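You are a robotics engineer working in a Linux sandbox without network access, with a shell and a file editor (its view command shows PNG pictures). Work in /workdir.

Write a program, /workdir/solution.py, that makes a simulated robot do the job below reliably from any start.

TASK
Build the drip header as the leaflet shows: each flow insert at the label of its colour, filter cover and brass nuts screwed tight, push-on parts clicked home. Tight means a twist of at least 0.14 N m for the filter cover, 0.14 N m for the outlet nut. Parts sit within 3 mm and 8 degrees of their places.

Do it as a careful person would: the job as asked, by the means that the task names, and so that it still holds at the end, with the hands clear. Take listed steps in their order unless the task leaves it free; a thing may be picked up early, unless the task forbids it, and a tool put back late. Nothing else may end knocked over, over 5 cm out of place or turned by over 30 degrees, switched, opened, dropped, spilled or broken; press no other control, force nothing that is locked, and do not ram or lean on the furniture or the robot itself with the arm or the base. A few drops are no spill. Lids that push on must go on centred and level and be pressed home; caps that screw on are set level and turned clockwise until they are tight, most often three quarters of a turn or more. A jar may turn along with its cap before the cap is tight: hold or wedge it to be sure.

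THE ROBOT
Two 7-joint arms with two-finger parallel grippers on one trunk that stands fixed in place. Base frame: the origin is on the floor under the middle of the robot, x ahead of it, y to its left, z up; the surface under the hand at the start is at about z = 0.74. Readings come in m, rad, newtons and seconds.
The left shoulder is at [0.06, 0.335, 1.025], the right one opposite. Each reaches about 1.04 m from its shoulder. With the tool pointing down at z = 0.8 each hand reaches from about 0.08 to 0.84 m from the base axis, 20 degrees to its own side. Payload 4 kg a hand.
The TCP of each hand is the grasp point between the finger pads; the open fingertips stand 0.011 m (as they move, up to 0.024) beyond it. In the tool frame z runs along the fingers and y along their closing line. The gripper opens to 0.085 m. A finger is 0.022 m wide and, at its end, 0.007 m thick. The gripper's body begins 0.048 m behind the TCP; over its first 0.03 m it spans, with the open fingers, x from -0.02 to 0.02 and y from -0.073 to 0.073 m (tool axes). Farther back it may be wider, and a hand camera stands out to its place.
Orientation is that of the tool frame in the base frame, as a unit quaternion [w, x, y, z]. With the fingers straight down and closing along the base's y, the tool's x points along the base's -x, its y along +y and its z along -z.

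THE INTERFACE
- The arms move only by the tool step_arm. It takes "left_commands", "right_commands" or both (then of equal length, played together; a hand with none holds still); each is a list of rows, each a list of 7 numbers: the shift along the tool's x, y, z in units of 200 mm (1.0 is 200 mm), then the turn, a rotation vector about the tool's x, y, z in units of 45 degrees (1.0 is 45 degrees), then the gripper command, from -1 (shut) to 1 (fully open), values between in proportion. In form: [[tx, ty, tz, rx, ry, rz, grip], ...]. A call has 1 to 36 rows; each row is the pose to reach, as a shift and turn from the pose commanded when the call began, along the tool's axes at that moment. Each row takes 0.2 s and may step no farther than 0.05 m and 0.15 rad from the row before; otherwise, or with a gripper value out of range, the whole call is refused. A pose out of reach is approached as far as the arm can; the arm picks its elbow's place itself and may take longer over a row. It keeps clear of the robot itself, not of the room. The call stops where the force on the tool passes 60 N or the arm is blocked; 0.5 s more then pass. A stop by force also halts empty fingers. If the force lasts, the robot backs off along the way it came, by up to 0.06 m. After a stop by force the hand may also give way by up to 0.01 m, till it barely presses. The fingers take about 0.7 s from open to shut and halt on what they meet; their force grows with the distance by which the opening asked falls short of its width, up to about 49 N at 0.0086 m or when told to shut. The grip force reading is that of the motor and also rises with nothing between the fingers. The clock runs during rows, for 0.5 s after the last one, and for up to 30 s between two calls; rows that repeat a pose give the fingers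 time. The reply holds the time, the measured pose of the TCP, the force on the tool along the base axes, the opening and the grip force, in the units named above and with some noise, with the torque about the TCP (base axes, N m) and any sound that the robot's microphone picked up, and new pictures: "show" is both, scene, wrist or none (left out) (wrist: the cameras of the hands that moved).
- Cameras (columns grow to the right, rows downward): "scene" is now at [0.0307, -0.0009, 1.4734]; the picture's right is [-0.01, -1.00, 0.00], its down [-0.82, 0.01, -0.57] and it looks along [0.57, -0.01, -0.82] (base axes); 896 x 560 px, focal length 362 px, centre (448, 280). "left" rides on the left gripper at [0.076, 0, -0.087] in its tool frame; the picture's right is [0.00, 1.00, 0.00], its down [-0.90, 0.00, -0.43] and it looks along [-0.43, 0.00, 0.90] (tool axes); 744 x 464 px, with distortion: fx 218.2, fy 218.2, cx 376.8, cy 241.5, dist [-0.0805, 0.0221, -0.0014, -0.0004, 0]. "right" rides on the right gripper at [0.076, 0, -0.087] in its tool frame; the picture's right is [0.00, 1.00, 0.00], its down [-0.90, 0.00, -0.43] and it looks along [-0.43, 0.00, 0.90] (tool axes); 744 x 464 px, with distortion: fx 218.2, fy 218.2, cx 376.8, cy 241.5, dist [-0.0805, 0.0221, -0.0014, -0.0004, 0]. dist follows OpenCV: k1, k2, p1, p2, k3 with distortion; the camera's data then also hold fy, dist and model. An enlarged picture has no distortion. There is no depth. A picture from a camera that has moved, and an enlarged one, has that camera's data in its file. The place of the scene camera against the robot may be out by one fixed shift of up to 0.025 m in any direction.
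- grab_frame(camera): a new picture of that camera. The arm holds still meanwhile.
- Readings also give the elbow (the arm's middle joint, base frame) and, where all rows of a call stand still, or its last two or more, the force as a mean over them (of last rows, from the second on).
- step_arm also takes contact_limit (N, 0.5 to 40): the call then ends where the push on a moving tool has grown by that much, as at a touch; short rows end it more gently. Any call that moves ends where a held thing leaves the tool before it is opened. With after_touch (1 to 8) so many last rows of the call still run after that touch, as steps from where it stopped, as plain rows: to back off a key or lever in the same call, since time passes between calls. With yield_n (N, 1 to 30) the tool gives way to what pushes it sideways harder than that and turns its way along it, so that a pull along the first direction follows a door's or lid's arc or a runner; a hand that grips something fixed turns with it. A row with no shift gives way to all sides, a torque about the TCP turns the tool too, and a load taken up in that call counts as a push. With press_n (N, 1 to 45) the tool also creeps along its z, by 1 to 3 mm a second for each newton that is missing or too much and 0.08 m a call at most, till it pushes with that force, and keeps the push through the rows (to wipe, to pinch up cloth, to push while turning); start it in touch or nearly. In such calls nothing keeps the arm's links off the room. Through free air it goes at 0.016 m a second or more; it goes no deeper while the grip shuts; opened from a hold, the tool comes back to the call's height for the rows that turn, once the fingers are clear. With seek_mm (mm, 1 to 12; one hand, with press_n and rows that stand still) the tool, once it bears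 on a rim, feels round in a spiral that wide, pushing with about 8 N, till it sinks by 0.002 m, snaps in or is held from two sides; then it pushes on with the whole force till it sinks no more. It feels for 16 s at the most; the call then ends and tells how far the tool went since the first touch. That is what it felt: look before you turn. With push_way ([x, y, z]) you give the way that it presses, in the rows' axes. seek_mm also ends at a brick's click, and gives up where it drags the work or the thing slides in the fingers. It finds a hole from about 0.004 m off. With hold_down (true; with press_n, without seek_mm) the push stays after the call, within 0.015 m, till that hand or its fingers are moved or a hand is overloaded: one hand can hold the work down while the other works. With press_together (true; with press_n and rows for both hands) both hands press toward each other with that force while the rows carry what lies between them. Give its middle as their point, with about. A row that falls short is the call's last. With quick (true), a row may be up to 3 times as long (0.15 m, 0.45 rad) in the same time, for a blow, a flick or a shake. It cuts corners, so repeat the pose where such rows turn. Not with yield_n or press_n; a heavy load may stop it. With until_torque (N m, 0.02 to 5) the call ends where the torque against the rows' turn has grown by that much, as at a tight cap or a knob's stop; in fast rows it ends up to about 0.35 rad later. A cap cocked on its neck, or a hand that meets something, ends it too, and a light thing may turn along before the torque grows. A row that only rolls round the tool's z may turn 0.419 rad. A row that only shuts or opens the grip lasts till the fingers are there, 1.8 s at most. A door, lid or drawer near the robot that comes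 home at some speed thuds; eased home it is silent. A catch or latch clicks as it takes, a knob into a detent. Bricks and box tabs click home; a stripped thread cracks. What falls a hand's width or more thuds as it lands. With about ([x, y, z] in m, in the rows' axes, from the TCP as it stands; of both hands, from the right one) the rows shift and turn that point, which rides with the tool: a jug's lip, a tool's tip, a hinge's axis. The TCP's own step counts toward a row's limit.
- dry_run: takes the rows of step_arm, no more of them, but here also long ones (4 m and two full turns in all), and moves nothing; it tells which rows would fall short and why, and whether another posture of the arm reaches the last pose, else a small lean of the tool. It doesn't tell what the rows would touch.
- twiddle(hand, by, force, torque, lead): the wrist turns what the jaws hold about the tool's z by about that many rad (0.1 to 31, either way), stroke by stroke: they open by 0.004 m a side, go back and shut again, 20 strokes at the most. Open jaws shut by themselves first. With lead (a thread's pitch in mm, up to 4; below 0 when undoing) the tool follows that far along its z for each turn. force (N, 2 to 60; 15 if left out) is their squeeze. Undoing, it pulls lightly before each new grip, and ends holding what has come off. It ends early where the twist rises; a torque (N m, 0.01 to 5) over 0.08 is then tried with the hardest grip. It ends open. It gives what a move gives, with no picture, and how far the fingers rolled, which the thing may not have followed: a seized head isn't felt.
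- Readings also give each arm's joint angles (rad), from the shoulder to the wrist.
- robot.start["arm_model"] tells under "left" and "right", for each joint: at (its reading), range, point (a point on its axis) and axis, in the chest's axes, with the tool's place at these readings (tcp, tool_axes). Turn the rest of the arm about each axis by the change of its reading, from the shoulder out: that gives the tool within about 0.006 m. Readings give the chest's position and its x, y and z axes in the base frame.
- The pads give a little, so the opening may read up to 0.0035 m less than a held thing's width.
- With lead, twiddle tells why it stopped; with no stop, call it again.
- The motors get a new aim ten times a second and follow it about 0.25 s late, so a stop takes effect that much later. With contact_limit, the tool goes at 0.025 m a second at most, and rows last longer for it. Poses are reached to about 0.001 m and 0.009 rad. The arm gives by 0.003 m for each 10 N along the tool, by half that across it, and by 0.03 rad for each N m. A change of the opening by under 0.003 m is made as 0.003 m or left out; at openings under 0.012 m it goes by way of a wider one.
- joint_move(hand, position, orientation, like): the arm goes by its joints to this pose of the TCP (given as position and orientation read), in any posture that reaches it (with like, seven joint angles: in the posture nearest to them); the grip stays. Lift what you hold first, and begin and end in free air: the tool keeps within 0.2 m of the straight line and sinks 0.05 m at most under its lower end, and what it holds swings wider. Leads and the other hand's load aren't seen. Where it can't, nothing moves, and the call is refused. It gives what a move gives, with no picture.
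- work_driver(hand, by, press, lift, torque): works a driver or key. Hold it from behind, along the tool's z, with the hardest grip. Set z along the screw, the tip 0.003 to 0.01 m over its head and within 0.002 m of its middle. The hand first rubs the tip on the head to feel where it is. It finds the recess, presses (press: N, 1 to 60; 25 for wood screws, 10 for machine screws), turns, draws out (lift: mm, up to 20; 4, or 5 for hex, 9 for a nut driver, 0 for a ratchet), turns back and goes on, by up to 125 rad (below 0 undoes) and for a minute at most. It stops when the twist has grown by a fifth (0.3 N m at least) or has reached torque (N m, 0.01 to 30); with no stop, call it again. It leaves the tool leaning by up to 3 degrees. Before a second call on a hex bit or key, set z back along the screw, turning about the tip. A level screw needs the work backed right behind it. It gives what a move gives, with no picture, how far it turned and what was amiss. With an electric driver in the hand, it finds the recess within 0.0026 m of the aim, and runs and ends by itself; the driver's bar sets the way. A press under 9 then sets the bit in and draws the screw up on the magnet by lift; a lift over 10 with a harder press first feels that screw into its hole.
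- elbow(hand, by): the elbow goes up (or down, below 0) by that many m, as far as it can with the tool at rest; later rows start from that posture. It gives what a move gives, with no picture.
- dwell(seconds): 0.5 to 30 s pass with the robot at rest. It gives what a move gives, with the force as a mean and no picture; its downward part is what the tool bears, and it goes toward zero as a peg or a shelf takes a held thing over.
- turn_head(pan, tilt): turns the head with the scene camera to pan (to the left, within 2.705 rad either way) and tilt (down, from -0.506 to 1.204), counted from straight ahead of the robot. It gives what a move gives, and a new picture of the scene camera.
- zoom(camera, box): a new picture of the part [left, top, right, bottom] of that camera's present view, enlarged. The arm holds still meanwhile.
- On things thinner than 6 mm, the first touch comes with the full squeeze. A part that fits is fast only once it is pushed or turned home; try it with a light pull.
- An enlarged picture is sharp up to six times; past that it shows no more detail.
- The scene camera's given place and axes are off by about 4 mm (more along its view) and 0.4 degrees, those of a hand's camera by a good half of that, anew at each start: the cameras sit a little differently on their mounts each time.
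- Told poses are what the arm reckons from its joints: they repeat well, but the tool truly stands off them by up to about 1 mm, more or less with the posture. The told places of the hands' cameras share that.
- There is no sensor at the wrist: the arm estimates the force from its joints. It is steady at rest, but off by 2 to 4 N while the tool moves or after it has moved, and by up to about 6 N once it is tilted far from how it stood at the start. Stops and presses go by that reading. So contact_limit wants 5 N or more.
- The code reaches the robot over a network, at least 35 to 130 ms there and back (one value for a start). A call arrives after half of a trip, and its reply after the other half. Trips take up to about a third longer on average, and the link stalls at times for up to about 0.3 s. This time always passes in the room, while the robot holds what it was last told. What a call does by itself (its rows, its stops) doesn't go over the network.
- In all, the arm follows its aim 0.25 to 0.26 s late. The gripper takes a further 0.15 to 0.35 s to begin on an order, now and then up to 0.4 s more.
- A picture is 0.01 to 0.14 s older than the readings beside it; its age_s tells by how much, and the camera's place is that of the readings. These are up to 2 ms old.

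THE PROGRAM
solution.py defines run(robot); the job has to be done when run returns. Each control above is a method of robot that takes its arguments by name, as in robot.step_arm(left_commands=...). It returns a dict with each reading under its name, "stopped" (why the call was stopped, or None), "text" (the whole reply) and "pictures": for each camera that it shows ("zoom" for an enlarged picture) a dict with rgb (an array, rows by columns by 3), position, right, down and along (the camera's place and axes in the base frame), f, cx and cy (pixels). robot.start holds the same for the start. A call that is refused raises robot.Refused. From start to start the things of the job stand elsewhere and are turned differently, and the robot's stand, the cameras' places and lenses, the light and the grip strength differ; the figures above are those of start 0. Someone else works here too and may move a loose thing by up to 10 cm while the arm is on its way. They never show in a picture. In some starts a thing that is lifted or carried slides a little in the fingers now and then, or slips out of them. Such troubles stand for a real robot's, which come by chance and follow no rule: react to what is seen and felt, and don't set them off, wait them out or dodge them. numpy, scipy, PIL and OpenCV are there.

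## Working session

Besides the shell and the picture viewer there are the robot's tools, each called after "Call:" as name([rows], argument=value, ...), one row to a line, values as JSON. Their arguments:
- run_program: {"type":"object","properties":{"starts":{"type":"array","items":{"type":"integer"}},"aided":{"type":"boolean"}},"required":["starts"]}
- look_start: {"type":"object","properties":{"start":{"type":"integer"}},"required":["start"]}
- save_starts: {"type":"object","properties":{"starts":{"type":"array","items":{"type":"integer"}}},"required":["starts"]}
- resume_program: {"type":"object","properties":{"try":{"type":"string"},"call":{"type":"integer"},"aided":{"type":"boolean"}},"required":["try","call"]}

Start 0 reads:
t: 0.0
left_position: [0.427, 0.1708, 1.0914]
left_orientation: [0.0, 0.0, 1.0, 0.0]
left_force: [0.0, 0.0, 0.0]
left_torque: [0.0, 0.0, 0.0]
left_gripper_width: 0.0853
left_grip_force: 0.1
left_joint angles: [-0.007, 0.251, -0.546, 1.459, 0.131, 1.464, 2.602]
left_elbow: [0.1622, 0.337, 1.433]
right_position: [0.4066, -0.2141, 1.1044]
right_orientation: [0.002, 0.0, 1.0, 0.001]
right_force: [0.0, 0.0, 0.0]
right_torque: [0.0, 0.0, 0.0]
right_gripper_width: 0.0853
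right_grip_force: 0.2
right_joint angles: [-0.614, 0.344, -1.299, 1.511, 0.333, 1.532, 2.463]
right_elbow: [0.165, -0.4171, 1.423]
chest position: [0.0, 0.0, 1.0248]
chest axes: [[1.0, -0.0004, 0.0], [0.0004, 1.0, 0.0], [0.0, 0.0, 1.0]]
head pan, tilt: [-0.01, 0.965]
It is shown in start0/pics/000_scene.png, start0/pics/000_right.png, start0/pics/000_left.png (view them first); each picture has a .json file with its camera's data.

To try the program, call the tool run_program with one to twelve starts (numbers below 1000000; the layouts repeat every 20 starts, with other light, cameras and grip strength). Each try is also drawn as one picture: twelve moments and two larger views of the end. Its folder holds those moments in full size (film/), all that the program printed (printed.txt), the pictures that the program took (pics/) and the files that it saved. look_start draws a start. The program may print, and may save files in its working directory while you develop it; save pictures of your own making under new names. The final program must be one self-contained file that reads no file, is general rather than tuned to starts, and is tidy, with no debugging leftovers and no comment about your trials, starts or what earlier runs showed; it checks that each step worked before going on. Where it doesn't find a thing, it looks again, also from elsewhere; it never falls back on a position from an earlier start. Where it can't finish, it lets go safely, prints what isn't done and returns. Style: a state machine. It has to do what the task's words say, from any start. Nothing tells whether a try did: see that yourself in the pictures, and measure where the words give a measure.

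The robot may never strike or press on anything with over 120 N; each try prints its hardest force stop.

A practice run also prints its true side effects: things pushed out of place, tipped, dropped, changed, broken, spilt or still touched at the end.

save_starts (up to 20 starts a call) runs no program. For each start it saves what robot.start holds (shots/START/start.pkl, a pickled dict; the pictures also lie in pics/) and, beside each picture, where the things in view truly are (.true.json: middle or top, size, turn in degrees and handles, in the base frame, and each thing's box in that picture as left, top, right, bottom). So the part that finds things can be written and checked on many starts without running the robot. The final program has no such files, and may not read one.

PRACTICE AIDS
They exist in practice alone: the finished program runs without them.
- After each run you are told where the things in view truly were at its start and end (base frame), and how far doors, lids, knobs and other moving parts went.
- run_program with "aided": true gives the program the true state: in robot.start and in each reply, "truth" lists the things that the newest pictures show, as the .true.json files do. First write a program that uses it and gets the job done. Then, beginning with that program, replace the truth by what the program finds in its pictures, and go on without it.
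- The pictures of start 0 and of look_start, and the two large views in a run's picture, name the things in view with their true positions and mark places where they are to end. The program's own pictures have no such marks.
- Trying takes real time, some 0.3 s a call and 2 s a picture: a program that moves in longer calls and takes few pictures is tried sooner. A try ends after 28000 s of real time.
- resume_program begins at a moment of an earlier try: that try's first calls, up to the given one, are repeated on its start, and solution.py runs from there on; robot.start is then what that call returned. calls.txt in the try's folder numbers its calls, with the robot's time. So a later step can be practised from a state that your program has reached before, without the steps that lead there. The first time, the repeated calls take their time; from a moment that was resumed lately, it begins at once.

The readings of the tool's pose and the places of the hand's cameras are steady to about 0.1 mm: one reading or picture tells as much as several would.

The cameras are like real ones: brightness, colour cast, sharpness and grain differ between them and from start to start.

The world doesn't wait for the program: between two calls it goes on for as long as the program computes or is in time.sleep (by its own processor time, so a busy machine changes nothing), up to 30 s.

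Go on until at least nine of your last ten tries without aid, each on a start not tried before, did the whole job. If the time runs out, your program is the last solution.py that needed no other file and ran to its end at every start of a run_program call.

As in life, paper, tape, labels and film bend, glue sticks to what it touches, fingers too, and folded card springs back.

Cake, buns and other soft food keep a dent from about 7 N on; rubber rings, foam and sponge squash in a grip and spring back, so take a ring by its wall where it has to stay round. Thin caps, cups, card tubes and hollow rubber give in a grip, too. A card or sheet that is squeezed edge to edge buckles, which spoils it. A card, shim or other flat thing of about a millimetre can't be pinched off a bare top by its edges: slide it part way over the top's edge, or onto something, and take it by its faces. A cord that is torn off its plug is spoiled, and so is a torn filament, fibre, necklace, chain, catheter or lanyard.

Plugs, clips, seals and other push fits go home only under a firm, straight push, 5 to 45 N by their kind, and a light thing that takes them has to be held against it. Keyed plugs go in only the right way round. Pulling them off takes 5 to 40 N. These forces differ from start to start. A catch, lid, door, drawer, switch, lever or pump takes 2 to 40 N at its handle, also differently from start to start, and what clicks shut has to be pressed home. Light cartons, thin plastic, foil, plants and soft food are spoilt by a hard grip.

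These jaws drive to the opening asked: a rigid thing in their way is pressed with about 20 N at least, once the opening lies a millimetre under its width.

```bash
cd /workdir && ls -laR . | head -50 && cat start0/pics/*.json
```

```text
.:
total 16
drwxr-xr-x  4 agent agent 4096 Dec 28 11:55 .
drwxr-xr-x 22 root  root  4096 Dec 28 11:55 ..
drwxr-xr-x  2 agent agent 4096 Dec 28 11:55 pics
drwxr-xr-x  3 agent agent 4096 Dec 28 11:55 start0

./pics:
total 8
drwxr-xr-x 2 agent agent 4096 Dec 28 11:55 .
drwxr-xr-x 4 agent agent 4096 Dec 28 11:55 ..

./start0:
total 12
drwxr-xr-x 3 agent agent 4096 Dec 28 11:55 .
drwxr-xr-x 4 agent agent 4096 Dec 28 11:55 ..
drwxr-xr-x 2 agent agent 4096 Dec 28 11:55 pics

./start0/pics:
total 1676
drwxr-xr-x 2 agent agent   4096 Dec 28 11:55 .
drwxr-xr-x 3 agent agent   4096 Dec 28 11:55 ..
-rw-r--r-- 1 agent agent    273 Jan  1  1970 000_left.json
-rw-r--r-- 1 agent agent 501336 Jan  1  1970 000_left.png
-rw-r--r-- 1 agent agent    275 Jan  1  1970 000_right.json
-rw-r--r-- 1 agent agent 424480 Jan  1  1970 000_right.png
-rw-r--r-- 1 agent agent    200 Jan  1  1970 000_scene.json
-rw-r--r-- 1 agent agent 762191 Jan  1  1970 000_scene.png
{"position": [0.3515, 0.1704, 1.179], "right": [0.0013, 1.0, 0.0001], "down": [0.9024, -0.0011, 0.431], "along": [0.431, -0.0005, -0.9024], "f": 218.2, "cx": 376.8, "cy": 241.5, "fy": 218.2, "dist": [-0.0805, 0.0221, -0.0014, -0.0004, 0], "model": "radial", "age_s": 0.027}{"position": [0.3315, -0.214, 1.1913], "right": [0.0005, 1.0, 0.0015], "down": [0.9015, -0.0011, 0.4326], "along": [0.4326, 0.0012, -0.9015], "f": 218.2, "cx": 376.8, "cy": 241.5, "fy": 218.2, "dist": [-0.0805, 0.0221, -0.0014, -0.0004, 0], "model": "radial", "age_s": 0.032}{"position": [0.0307, -0.0009, 1.4734], "right": [-0.0108, -0.9999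, 0.0], "down": [-0.8225, 0.0089, -0.5686], "along": [0.5686, -0.0062, -0.8226], "f": 361.6, "cx": 448.0, "cy": 280.0, "age_s": 0.035}
```

View /workdir/start0/pics/000_scene.png

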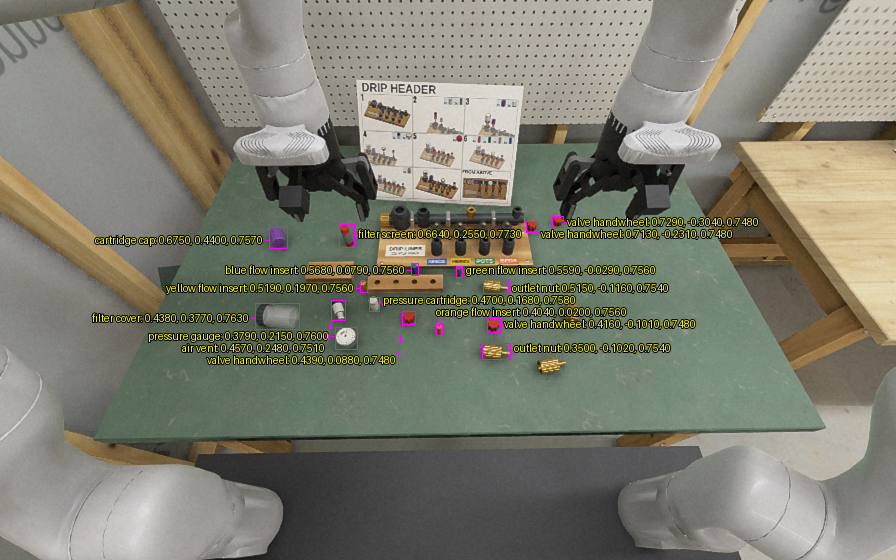

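View /workdir/start0/pics/000_right.png

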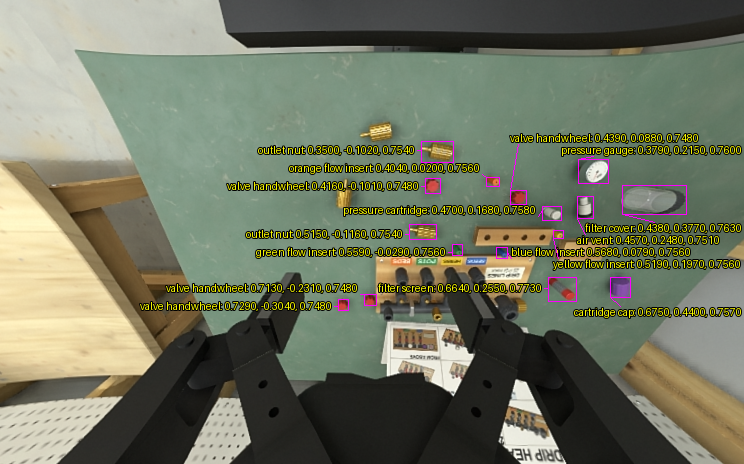

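View /workdir/start0/pics/000_left.png

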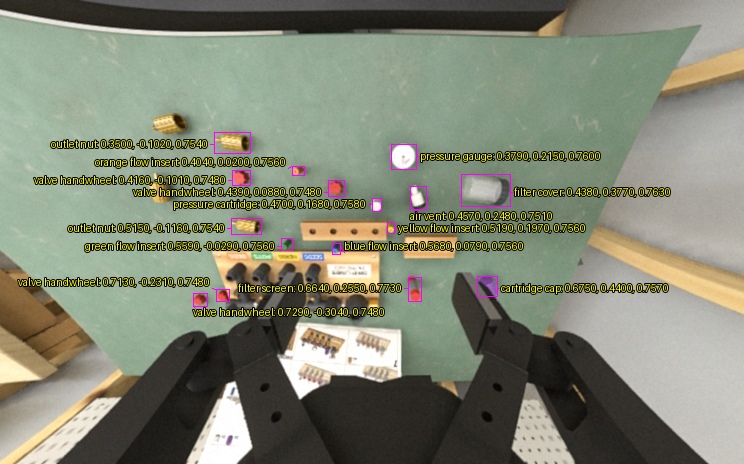

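Call:
save_starts(starts=[0,1,2,3,4,5,6,7,8,9,10,11,12,13,14,15,16,17,18,19])

```text
shots/0: start.pkl, pics/000_scene.true.json, pics/000_right.true.json, pics/000_left.true.json
shots/1: start.pkl, pics/000_scene.true.json, pics/000_right.true.json, pics/000_left.true.json
shots/2: start.pkl, pics/000_scene.true.json, pics/000_right.true.json, pics/000_left.true.json
shots/3: start.pkl, pics/000_scene.true.json, pics/000_right.true.json, pics/000_left.true.json
shots/4: start.pkl, pics/000_scene.true.json, pics/000_right.true.json, pics/000_left.true.json
shots/5: start.pkl, pics/000_scene.true.json, pics/000_right.true.json, pics/000_left.true.json
shots/6: start.pkl, pics/000_scene.true.json, pics/000_right.true.json, pics/000_left.true.json
shots/7: start.pkl, pics/000_scene.true.json, pics/000_right.true.json, pics/000_left.true.json
shots/8: start.pkl, pics/000_scene.true.json, pics/000_right.true.json, pics/000_left.true.json
shots/9: start.pkl, pics/000_scene.true.json, pics/000_right.true.json, pics/000_left.true.json
shots/10: start.pkl, pics/000_scene.true.json, pics/000_right.true.json, pics/000_left.true.json
shots/11: start.pkl, pics/000_scene.true.json, pics/000_right.true.json, pics/000_left.true.json
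shots/12: start.pkl, pics/000_scene.true.json, pics/000_right.true.json, pics/000_left.true.json
shots/13: start.pkl, pics/000_scene.true.json, pics/000_right.true.json, pics/000_left.true.json
shots/14: start.pkl, pics/000_scene.true.json, pics/000_right.true.json, pics/000_left.true.json
shots/15: start.pkl, pics/000_scene.true.json, pics/000_right.true.json, pics/000_left.true.json
shots/16: start.pkl, pics/000_scene.true.json, pics/000_right.true.json, pics/000_left.true.json
shots/17: start.pkl, pics/000_scene.true.json, pics/000_right.true.json, pics/000_left.true.json
shots/18: start.pkl, pics/000_scene.true.json, pics/000_right.true.json, pics/000_left.true.json
shots/19: start.pkl, pics/000_scene.true.json, pics/000_right.true.json, pics/000_left.true.json
```

```bash
cd /workdir && nproc && free -g && python3 -c "import sys,numpy,scipy,cv2,PIL;print(sys.version,numpy.__version__,scipy.__version__,cv2.__version__)"; pip list 2>/dev/null | head -60; cat > solution.py <<'E'
import numpy as np, pickle
from PIL import Image
def run(robot):
    print(robot.start.keys())
    print(robot.start['text'])
    print(robot.start.get('truth'))
    print(robot.start['arm_model'])
    print([a for a in dir(robot) if not a.startswith('_')])
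    r=robot.zoom(camera='scene',box=[350,70,530,215])
    print(r['text'])
    print({k:v for k,v in r['pictures']['zoom'].items() if k!='rgb'}, r['pictures']['zoom']['rgb'].shape)
    robot.zoom(camera='scene',box=[352,76,442,140])
    robot.zoom(camera='scene',box=[436,76,526,140])
    robot.zoom(camera='scene',box=[352,140,442,204])
    robot.zoom(camera='scene',box=[436,140,526,204])
    robot.zoom(camera='scene',box=[370,195,550,300])
    robot.zoom(camera='scene',box=[245,215,425,360])
    robot.zoom(camera='scene',box=[400,250,600,380])
E
```

```text
2
               total        used        free      shared  buff/cache   available
Mem:               3           0           3           0           0           3
Swap:              0           0           0
3.13.15 (main, Aug  5 2026, 12:25:43) [GCC 15.3.0] 2.3.5 1.16.1 4.12.0
```

Call:
run_program(starts=[0], aided=true)

```text
start 0: the program ran to its end; ended at 1 s after 8 calls; force stops 0; side effects: none; picture: runs/002_start0/film.png
truly, at the start (base frame, m): filter screen middle [0.664, 0.255, 0.773], turned -122.0 degrees; pressure cartridge middle [0.47, 0.168, 0.758], turned 96.0 degrees; blue flow insert middle [0.568, 0.079, 0.756], turned 79.0 degrees; yellow flow insert middle [0.519, 0.197, 0.756], turned -106.0 degrees; green flow insert middle [0.559, -0.029, 0.756], turned -41.0 degrees; orange flow insert middle [0.404, 0.02, 0.756], turned 162.0 degrees; filter cover middle [0.438, 0.377, 0.763], turned -8.0 degrees; cartridge cap middle [0.675, 0.44, 0.757], turned -65.0 degrees; pressure gauge middle [0.379, 0.215, 0.76], turned 136.0 degrees; air vent middle [0.457, 0.248, 0.751], turned 131.0 degrees; valve handwheel middle [0.439, 0.088, 0.748], turned -2.0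 degrees; valve handwheel middle [0.729, -0.304, 0.748], turned 3.0 degrees; valve handwheel middle [0.713, -0.231, 0.748], turned -169.0 degrees; valve handwheel middle [0.416, -0.101, 0.748], turned 69.0 degrees; outlet nut middle [0.515, -0.116, 0.754], turned -11.0 degrees; outlet nut middle [0.35, -0.102, 0.754], turned -9.0 degrees
truly, at the end (base frame, m): filter screen middle [0.664, 0.255, 0.773], turned -122.0 degrees; pressure cartridge middle [0.47, 0.168, 0.758], turned 96.0 degrees; blue flow insert middle [0.568, 0.079, 0.756], turned 79.0 degrees; yellow flow insert middle [0.519, 0.197, 0.756], turned -106.0 degrees; green flow insert middle [0.559, -0.029, 0.756], turned -41.0 degrees; orange flow insert middle [0.404, 0.02, 0.756], turned 162.0 degrees; filter cover middle [0.438, 0.377, 0.763], turned -8.0 degrees; cartridge cap middle [0.675, 0.44, 0.757], turned -65.0 degrees; pressure gauge middle [0.379, 0.215, 0.76], turned 136.0 degrees; air vent middle [0.457, 0.248, 0.751], turned 131.0 degrees; valve handwheel middle [0.439, 0.088, 0.748], turned -2.0 degrees; valve handwheel middle [0.729, -0.304, 0.748], turned 3.0 degrees; valve handwheel middle [0.713, -0.231, 0.748], turned -169.0 degrees; valve handwheel middle [0.416, -0.101, 0.748], turned 69.0 degrees; outlet nut middle [0.515, -0.116, 0.754], turned -11.0 degrees; outlet nut middle [0.35, -0.102, 0.754], turned -9.0 degrees
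_top_z': [0.74, 0.757]}, {'name': 'valve handwheel', 'centre': [0.713, -0.231, 0.748], 'size': [0.028, 0.026, 0.017], 'yaw': -169.0, 'tilt': 0, 'foot_top_z': [0.74, 0.757]}, {'name': 'valve handwheel', 'centre': [0.416, -0.101, 0.748], 'size': [0.028, 0.026, 0.017], 'yaw': 69.0, 'tilt': 0, 'foot_top_z': [0.74, 0.757]}, {'name': 'outlet nut', 'centre': [0.515, -0.116, 0.754], 'size': [0.029, 0.028, 0.056], 'yaw': -11.0, 'tilt': 90, 'foot_top_z': [0.74, 0.768]}, {'name': 'outlet nut', 'centre': [0.35, -0.102, 0.754], 'size': [0.029, 0.028, 0.056], 'yaw': -9.0, 'tilt': 90, 'foot_top_z': [0.74, 0.768]}]
{'left': {'at': [-0.00716, 0.2522, -0.54594, 1.45997, 0.13107, 1.4652, 2.60316], 'range': [[-3.05433, 3.05433], [-2.19911, 2.19911], [-3.05433, 3.05433], [0.03491, 2.53073], [-3.05433, 3.05433], [-2.04204, 2.04204], [-3.05433, 3.05433]], 'point': [[0.06, 0.33, -0.1284], [0.06, 0.3354, 0.0], [0.1124, 0.3421, 0.2037], [0.1617, 0.337, 0.4083], [0.3365, 0.2253, 0.3873], [0.4269, 0.1711, 0.3762], [0.4269, 0.171, 0.2087]], 'axis': [[0.0, 0.0, -1.0], [-0.0071, 1.0, 0.0], [0.2495, 0.0018, 0.9684], [0.4967, 0.8582, -0.1295], [0.8538, -0.5099, -0.1048], [0.5128, 0.8585, 0.0004], [0.0008, 0.0, -1.0]], 'slides': [False, False, False, False, False, False, False], 'tcp': [0.427, 0.171, 0.0667], 'tool_axes': [[-1.0, 0.0, -0.0008], [0.0, 1.0, 0.0], [0.0008, 0.0, -1.0]]}, 'right': {'at': [-0.61453, 0.3447, -1.29887, 1.51163, 0.33266, 1.5331, 2.46231], 'range': [[-3.05433, 3.05433], [-2.19911, 2.19911], [-3.05433, 3.05433], [0.03491, 2.53073], [-3.05433, 3.05433], [-2.04204, 2.04204], [-3.05433, 3.05433]], 'point': [[0.06, -0.33, -0.1284], [0.0569, -0.3344, 0.0], [0.1113, -0.3806, 0.198], [0.1657, -0.4169, 0.3981], [0.3239, -0.2811, 0.3929], [0.4061, -0.2144, 0.3892], [0.4064, -0.2141, 0.2217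]], 'axis': [[0.0, 0.0, 1.0], [0.5766, 0.817, 0.0], [-0.2761, 0.1948, -0.9412], [-0.5858, 0.7422, 0.3255], [-0.777, -0.6286, 0.0349], [-0.629, 0.7774, -0.0009], [-0.0027, -0.001, 1.0]], 'slides': [False, False, False, False, False, False, False], 'tcp': [0.4068, -0.2139, 0.0797], 'tool_axes': [[-1.0, -0.0009, -0.0027], [-0.0009, 1.0, 0.001], [0.0027, 0.001, -1.0]]}}
['Refused', 'start']
3.86 times; it has an f, cx and cy of its own
{'position': array([ 3.0700e-02, -9.0000e-04,  1.4734e+00]), 'right': array([-0.0104, -0.9999,  0.    ]), 'down': array([-0.8226,  0.0086, -0.5686]), 'along': array([ 0.5686, -0.0059, -0.8226]), 'f': 1396.6, 'cx': 478.9, 'cy': 811.0, 'age_s': 0.048} (560, 896, 3)
```

```bash
cd /workdir && ls shots/0 shots/0/pics && cat shots/0/pics/000_scene.true.json
```

```text
shots/0:
pics
start.pkl

shots/0/pics:
000_left.json
000_left.png
000_left.true.json
000_right.json
000_right.png
000_right.true.json
000_scene.json
000_scene.png
000_scene.true.json
{"time_s": 0.0, "things": [{"name": "filter screen", "centre": [0.664, 0.255, 0.773], "size": [0.022, 0.022, 0.066], "yaw": -122.0, "tilt": 0, "foot_top_z": [0.74, 0.806], "box": [339, 224, 354, 247]}, {"name": "pressure cartridge", "centre": [0.47, 0.168, 0.758], "size": [0.018, 0.018, 0.036], "yaw": 96.0, "tilt": 0, "foot_top_z": [0.74, 0.776], "box": [369, 297, 379, 311]}, {"name": "blue flow insert", "centre": [0.568, 0.079, 0.756], "size": [0.013, 0.013, 0.032], "yaw": 79.0, "tilt": 0, "foot_top_z": [0.74, 0.772], "box": [411, 263, 418, 275]}, {"name": "yellow flow insert", "centre": [0.519, 0.197, 0.756], "size": [0.013, 0.013, 0.032], "yaw": -106.0, "tilt": 0, "foot_top_z": [0.74, 0.772], "box": [360, 281, 367, 292]}, {"name": "green flow insert", "centre": [0.559, -0.029, 0.756], "size": [0.013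, 0.013, 0.032], "yaw": -41.0, "tilt": 0, "foot_top_z": [0.74, 0.772], "box": [456, 266, 462, 277]}, {"name": "orange flow insert", "centre": [0.404, 0.02, 0.756], "size": [0.013, 0.013, 0.032], "yaw": 162.0, "tilt": 0, "foot_top_z": [0.74, 0.772], "box": [436, 324, 442, 335]}, {"name": "filter cover", "centre": [0.438, 0.377, 0.763], "size": [0.049, 0.047, 0.073], "yaw": -8.0, "tilt": 90, "foot_top_z": [0.74, 0.787], "box": [255, 303, 299, 329]}, {"name": "cartridge cap", "centre": [0.675, 0.44, 0.757], "size": [0.036, 0.034, 0.042], "yaw": -65.0, "tilt": 90, "foot_top_z": [0.74, 0.774], "box": [269, 227, 287, 248]}, {"name": "pressure gauge", "centre": [0.379, 0.215, 0.76], "size": [0.042, 0.042, 0.041], "yaw": 136.0, "tilt": 0, "foot_top_z": [0.74, 0.781], "box": [335, 327, 357, 349]}, {"name": "air vent", "centre": [0.457, 0.248, 0.751], "size": [0.026, 0.026, 0.045], "yaw": 131.0, "tilt": 85, "foot_top_z": [0.733, 0.769], "box": [331, 300, 345, 320]}, {"name": "valve handwheel", "centre": [0.439, 0.088, 0.748], "size": [0.028, 0.026, 0.017], "yaw": -2.0, "tilt": 0, "foot_top_z": [0.74, 0.757], "box": [402, 311, 415, 324]}, {"name": "valve handwheel", "centre": [0.729, -0.304, 0.748], "size": [0.028, 0.026, 0.017], "yaw": 3.0, "tilt": 0, "foot_top_z": [0.74, 0.757], "box": [552, 216, 563, 227]}, {"name": "valve handwheel", "centre": [0.713, -0.231, 0.748], "size": [0.028, 0.026, 0.017], "yaw": -169.0, "tilt": 0, "foot_top_z": [0.74, 0.757], "box": [526, 221, 537, 232]}, {"name": "valve handwheel", "centre": [0.416, -0.101, 0.748], "size": [0.028, 0.026, 0.017], "yaw": 69.0, "tilt": 0, "foot_top_z": [0.74, 0.757], "box": [487, 318, 500, 332]}, {"name": "outlet nut", "centre": [0.515, -0.116, 0.754], "size": [0.029, 0.028, 0.056], "yaw": -11.0, "tilt": 90, "foot_top_z":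 [0.74, 0.768], "box": [483, 279, 508, 293]}, {"name": "outlet nut", "centre": [0.35, -0.102, 0.754], "size": [0.029, 0.028, 0.056], "yaw": -9.0, "tilt": 90, "foot_top_z": [0.74, 0.768], "box": [482, 343, 510, 359]}]}
```

```bash
cd /workdir && ls -R runs/002_start0; cat runs/002_start0/printed.txt | head -c 3000; cat runs/002_start0/calls.txt
```

```text
runs/002_start0:
calls.txt
film
film.png
pics
printed.txt
solution.py

runs/002_start0/film:
00_0s.png
01_0s.png
02_0s.png
03_0s.png
04_0s.png
05_0s.png
06_1s.png
07_1s.png
08_1s.png
09_1s.png
10_1s.png
11_1s.png

runs/002_start0/pics:
000_left.json
000_left.png
000_right.json
000_right.png
000_scene.json
000_scene.png
001_zoom.json
001_zoom.png
002_zoom.json
002_zoom.png
003_zoom.json
003_zoom.png
004_zoom.json
004_zoom.png
005_zoom.json
005_zoom.png
006_zoom.json
006_zoom.png
007_zoom.json
007_zoom.png
008_zoom.json
008_zoom.png
dict_keys(['stopped', 'text', 't', 'left_position', 'left_orientation', 'left_force', 'left_torque', 'left_gripper_width', 'left_grip_force', 'left_joint angles', 'left_elbow', 'right_position', 'right_orientation', 'right_force', 'right_torque', 'right_gripper_width', 'right_grip_force', 'right_joint angles', 'right_elbow', 'chest position', 'chest axes', 'head pan, tilt', 'truth', 'pictures', 'arm_model'])
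t: 0.0
left_position: [0.427, 0.1708, 1.0914]
left_orientation: [0.0, 0.0, 1.0, 0.0]
left_force: [0.0, 0.0, 0.0]
left_torque: [0.0, 0.0, 0.0]
left_gripper_width: 0.0853
left_grip_force: 0.1
left_joint angles: [-0.007, 0.251, -0.546, 1.459, 0.131, 1.464, 2.602]
left_elbow: [0.1622, 0.337, 1.433]
right_position: [0.4066, -0.2141, 1.1044]
right_orientation: [0.002, 0.0, 1.0, 0.001]
right_force: [0.0, 0.0, 0.0]
right_torque: [0.0, 0.0, 0.0]
right_gripper_width: 0.0853
right_grip_force: 0.2
right_joint angles: [-0.614, 0.344, -1.299, 1.511, 0.333, 1.532, 2.463]
right_elbow: [0.165, -0.4171, 1.423]
chest position: [0.0, 0.0, 1.0248]
chest axes: [[1.0, -0.0004, 0.0], [0.0004, 1.0, 0.0], [0.0, 0.0, 1.0]]
head pan, tilt: [-0.01, 0.965]
[{'name': 'filter screen', 'centre': [0.664, 0.255, 0.773], 'size': [0.022, 0.022, 0.066], 'yaw': -122.0, 'tilt': 0, 'foot_top_z': [0.74, 0.806]}, {'name': 'pressure cartridge', 'centre': [0.47, 0.168, 0.758], 'size': [0.018, 0.018, 0.036], 'yaw': 96.0, 'tilt': 0, 'foot_top_z': [0.74, 0.776]}, {'name': 'blue flow insert', 'centre': [0.568, 0.079, 0.756], 'size': [0.013, 0.013, 0.032], 'yaw': 79.0, 'tilt': 0, 'foot_top_z': [0.74, 0.772]}, {'name': 'yellow flow insert', 'centre': [0.519, 0.197, 0.756], 'size': [0.013, 0.013, 0.032], 'yaw': -106.0, 'tilt': 0, 'foot_top_z': [0.74, 0.772]}, {'name': 'green flow insert', 'centre': [0.559, -0.029, 0.756], 'size': [0.013, 0.013, 0.032], 'yaw': -41.0, 'tilt': 0, 'foot_top_z': [0.74, 0.772]}, {'name': 'orange flow insert', 'centre': [0.404, 0.02, 0.756], 'size': [0.013, 0.013, 0.032], 'yaw': 162.0, 'tilt': 0, 'foot_top_z': [0.74, 0.772]}, {'name': 'filter cover', 'centre': [0.438, 0.377, 0.763], 'size': [0.049, 0.047, 0.073], 'yaw': -8.0, 'tilt': 90, 'foot_top_z': [0.74, 0.787]}, {'name': 'cartridge cap', 'centre':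 [0.675, 0.44, 0.757], 'size': [0.036, 0.034, 0.042], 'yaw': -65.0, 'tilt': 90, 'foot_top_z': [0.74, 0.774]}, {'name': 'pressure gauge', 'centre': [0.379, 0.215, 0.76], 'size': [0.042, 0.042, 0.041], 'yaw': 136.0, 'tilt': 0, 'foot_top_z': [0.74, 0.781]}, {'name': 'air vent', 'centre': [0.457, 0.248, 0.751], 'size': [0.026, 0.026, 0.045], 'yaw': 131.0, 'tilt': 85, 'foot_top_z': [0.733, 0.769]}, {'name': 'valve handwheel', 'centre': [0.439, 0.088, 0.748], 'size': [0.028, 0.026, 0.017], 'yaw': -2.0, 'tilt': 0, 'foot_top_z': [0.74, 0.757]}, {'name': 'valve handwheel', 'centre': [0.729, -0.304, 0.748], 'size': [0.028, 0.026, 0.017], 'yaw': 3.0, 'tilt': 0, 'foot_top_z': [0.74, 0.757]}, {'name': 'valve handwheel', 'centre': [0.713, -0.231, 0.748], 'size': [0.028, 0.026, 0.017]1 0.1 s zoom
2 0.2 s zoom
3 0.3 s zoom
4 0.4 s zoom
5 0.5 s zoom
6 0.7 s zoom
7 0.8 s zoom
8 0.9 s zoom
```

View /workdir/runs/002_start0/pics/001_zoom.png

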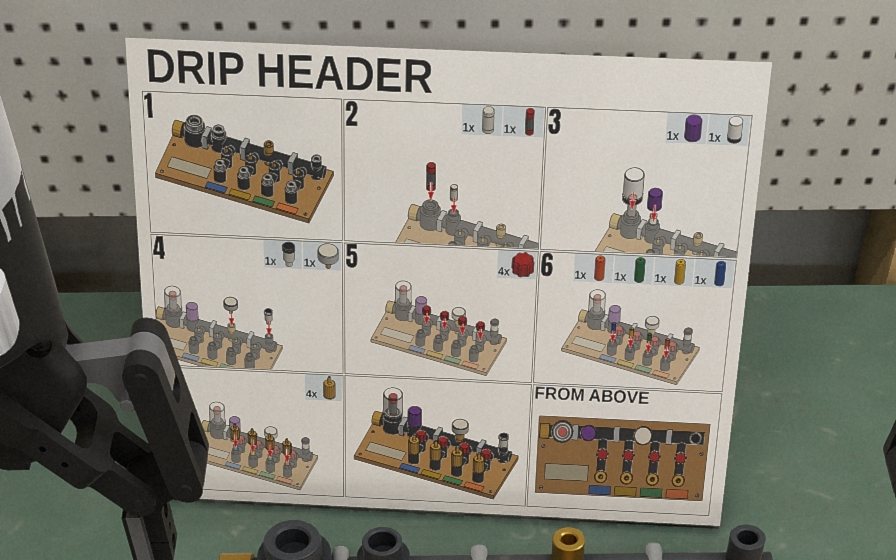

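View /workdir/runs/002_start0/pics/006_zoom.png

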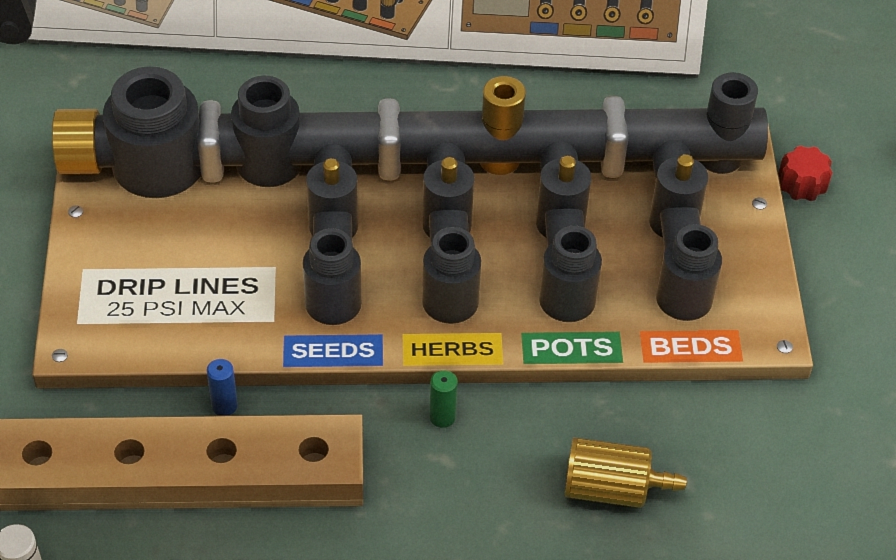

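View /workdir/runs/002_start0/pics/007_zoom.png

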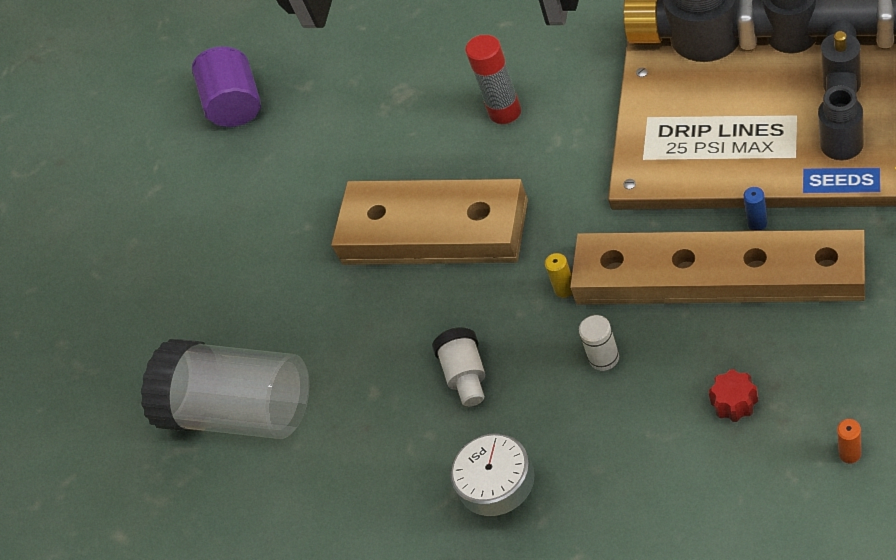

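View /workdir/runs/002_start0/film.png

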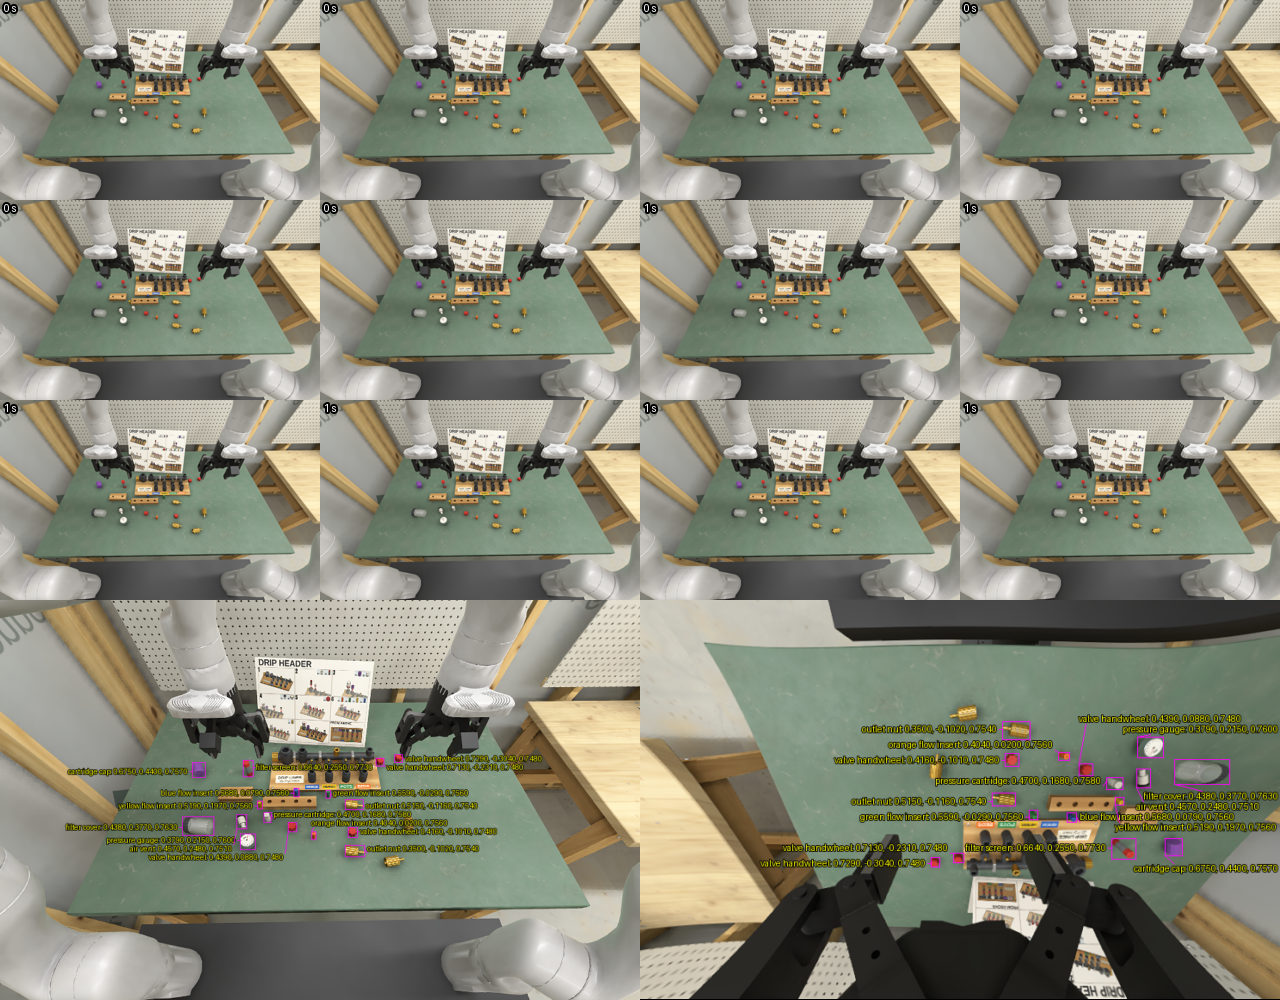

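View /workdir/runs/002_start0/pics/003_zoom.png

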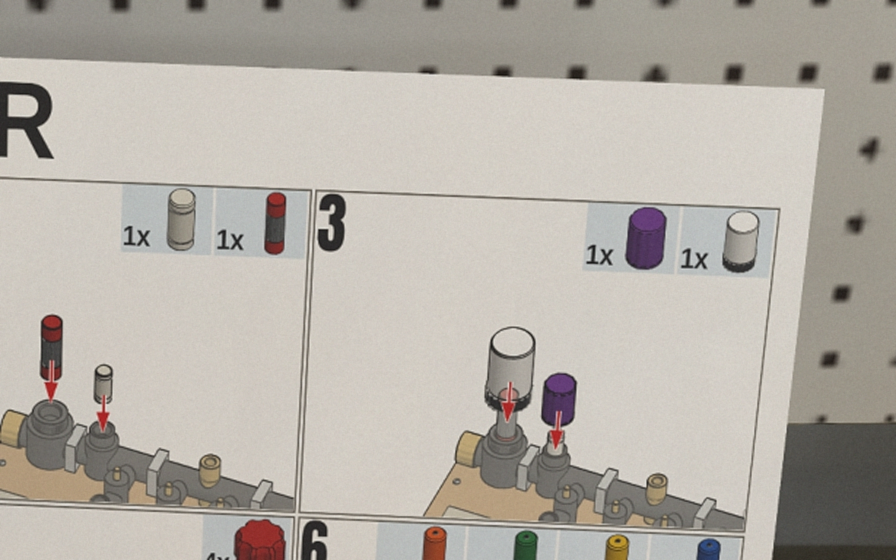

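View /workdir/runs/002_start0/pics/005_zoom.png

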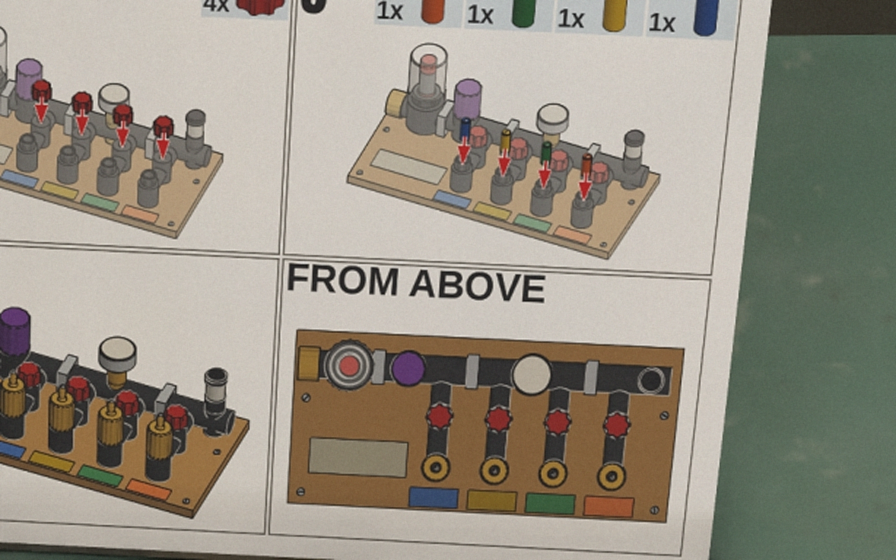

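```bash
cd /workdir && mkdir -p dev && cat > dev/mont.py <<'E'
import pickle,numpy as np,cv2
from PIL import Image
for k in range(2):
    ims=[]
    for s in range(k*10,k*10+10):
        d=pickle.load(open(f'shots/{s}/start.pkl','rb'))
        im=d['pictures']['scene']['rgb'][60:440,150:750].copy()
        cv2.putText(im,str(s),(5,30),0,1,(255,255,0),2)
        ims.append(im)
    ims+= [np.zeros_like(ims[0])]*2
    Image.fromarray(np.vstack([np.hstack(ims[i*3:i*3+3]) for i in range(4)])).save(f'dev/m{k}.png')
E
python3 dev/mont.py; cat > dev/tt.py <<'E'
import json,glob,collections
st=collections.defaultdict(list)
for s in range(20):
    th={}
    for c in ['scene','left','right']:
        for t in json.load(open(f'shots/{s}/pics/000_{c}.true.json'))['things']:
            th[(t['name'],tuple(t['centre']))]=t
    print(s,len(th))
    for t in th.values(): st[t['name']].append((s,t['centre'],t['size'],t['tilt'],t['yaw'],t['foot_top_z']))
import numpy as np
for n,l in st.items():
    c=np.array([x[1] for x in l])
    print(n,len(l),c.min(0),c.max(0),collections.Counter((tuple(x[2]),x[3]) for x in l))
    print('   foot',sorted(set(x[5][0] for x in l)))
E
python3 dev/tt.py
```

```text
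0 16
1 16
2 16
3 16
4 16
5 16
6 16
7 16
8 16
9 16
10 16
11 16
12 16
13 16
14 16
15 16
16 16
17 16
18 16
19 16
filter screen 20 [ 0.376 -0.165  0.773] [0.694 0.366 0.773] Counter({((0.022, 0.022, 0.066), 0): 20})
   foot [0.74]
pressure cartridge 20 [ 0.39  -0.223  0.758] [0.744 0.438 0.758] Counter({((0.018, 0.018, 0.036), 0): 20})
   foot [0.74]
blue flow insert 20 [ 0.443 -0.102  0.746] [0.621 0.18  0.762] Counter({((0.013, 0.013, 0.032), 0): 19, ((0.013, 0.013, 0.032), 90): 1})
   foot [0.738, 0.74, 0.746]
yellow flow insert 20 [0.399 0.024 0.756] [0.791 0.341 0.762] Counter({((0.013, 0.013, 0.032), 0): 20})
   foot [0.74, 0.746]
green flow insert 20 [ 0.376 -0.123  0.756] [0.658 0.114 0.762] Counter({((0.013, 0.013, 0.032), 0): 20})
   foot [0.74, 0.746]
orange flow insert 20 [0.343 0.02  0.746] [0.698 0.288 0.762] Counter({((0.013, 0.013, 0.032), 0): 19, ((0.013, 0.013, 0.032), 90): 1})
   foot [0.737, 0.74, 0.746]
filter cover 20 [0.304 0.107 0.763] [0.551 0.442 0.763] Counter({((0.049, 0.047, 0.073), 90): 20})
   foot [0.74]
cartridge cap 20 [ 0.331 -0.171  0.757] [0.741 0.44  0.757] Counter({((0.036, 0.034, 0.042), 90): 20})
   foot [0.74]
pressure gauge 20 [ 0.289 -0.032  0.755] [0.816 0.437 0.76 ] Counter({((0.042, 0.042, 0.041), 0): 19, ((0.042, 0.042, 0.041), 56): 1})
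   foot [0.722, 0.74]
air vent 20 [0.35  0.016 0.751] [0.763 0.521 0.752] Counter({((0.026, 0.026, 0.045), 85): 20})
   foot [0.733, 0.734, 0.736, 0.737]
valve handwheel 80 [ 0.305 -0.5    0.748] [0.761 0.213 0.748] Counter({((0.028, 0.026, 0.017), 0): 80})
   foot [0.74]
outlet nut 40 [ 0.35  -0.296  0.754] [0.75  0.015 0.768] Counter({((0.029, 0.028, 0.056), 90): 35, ((0.029, 0.028, 0.056), 0): 3, ((0.029, 0.028, 0.056), 88): 1, ((0.029, 0.028, 0.056), 87): 1})
   foot [0.74]
```

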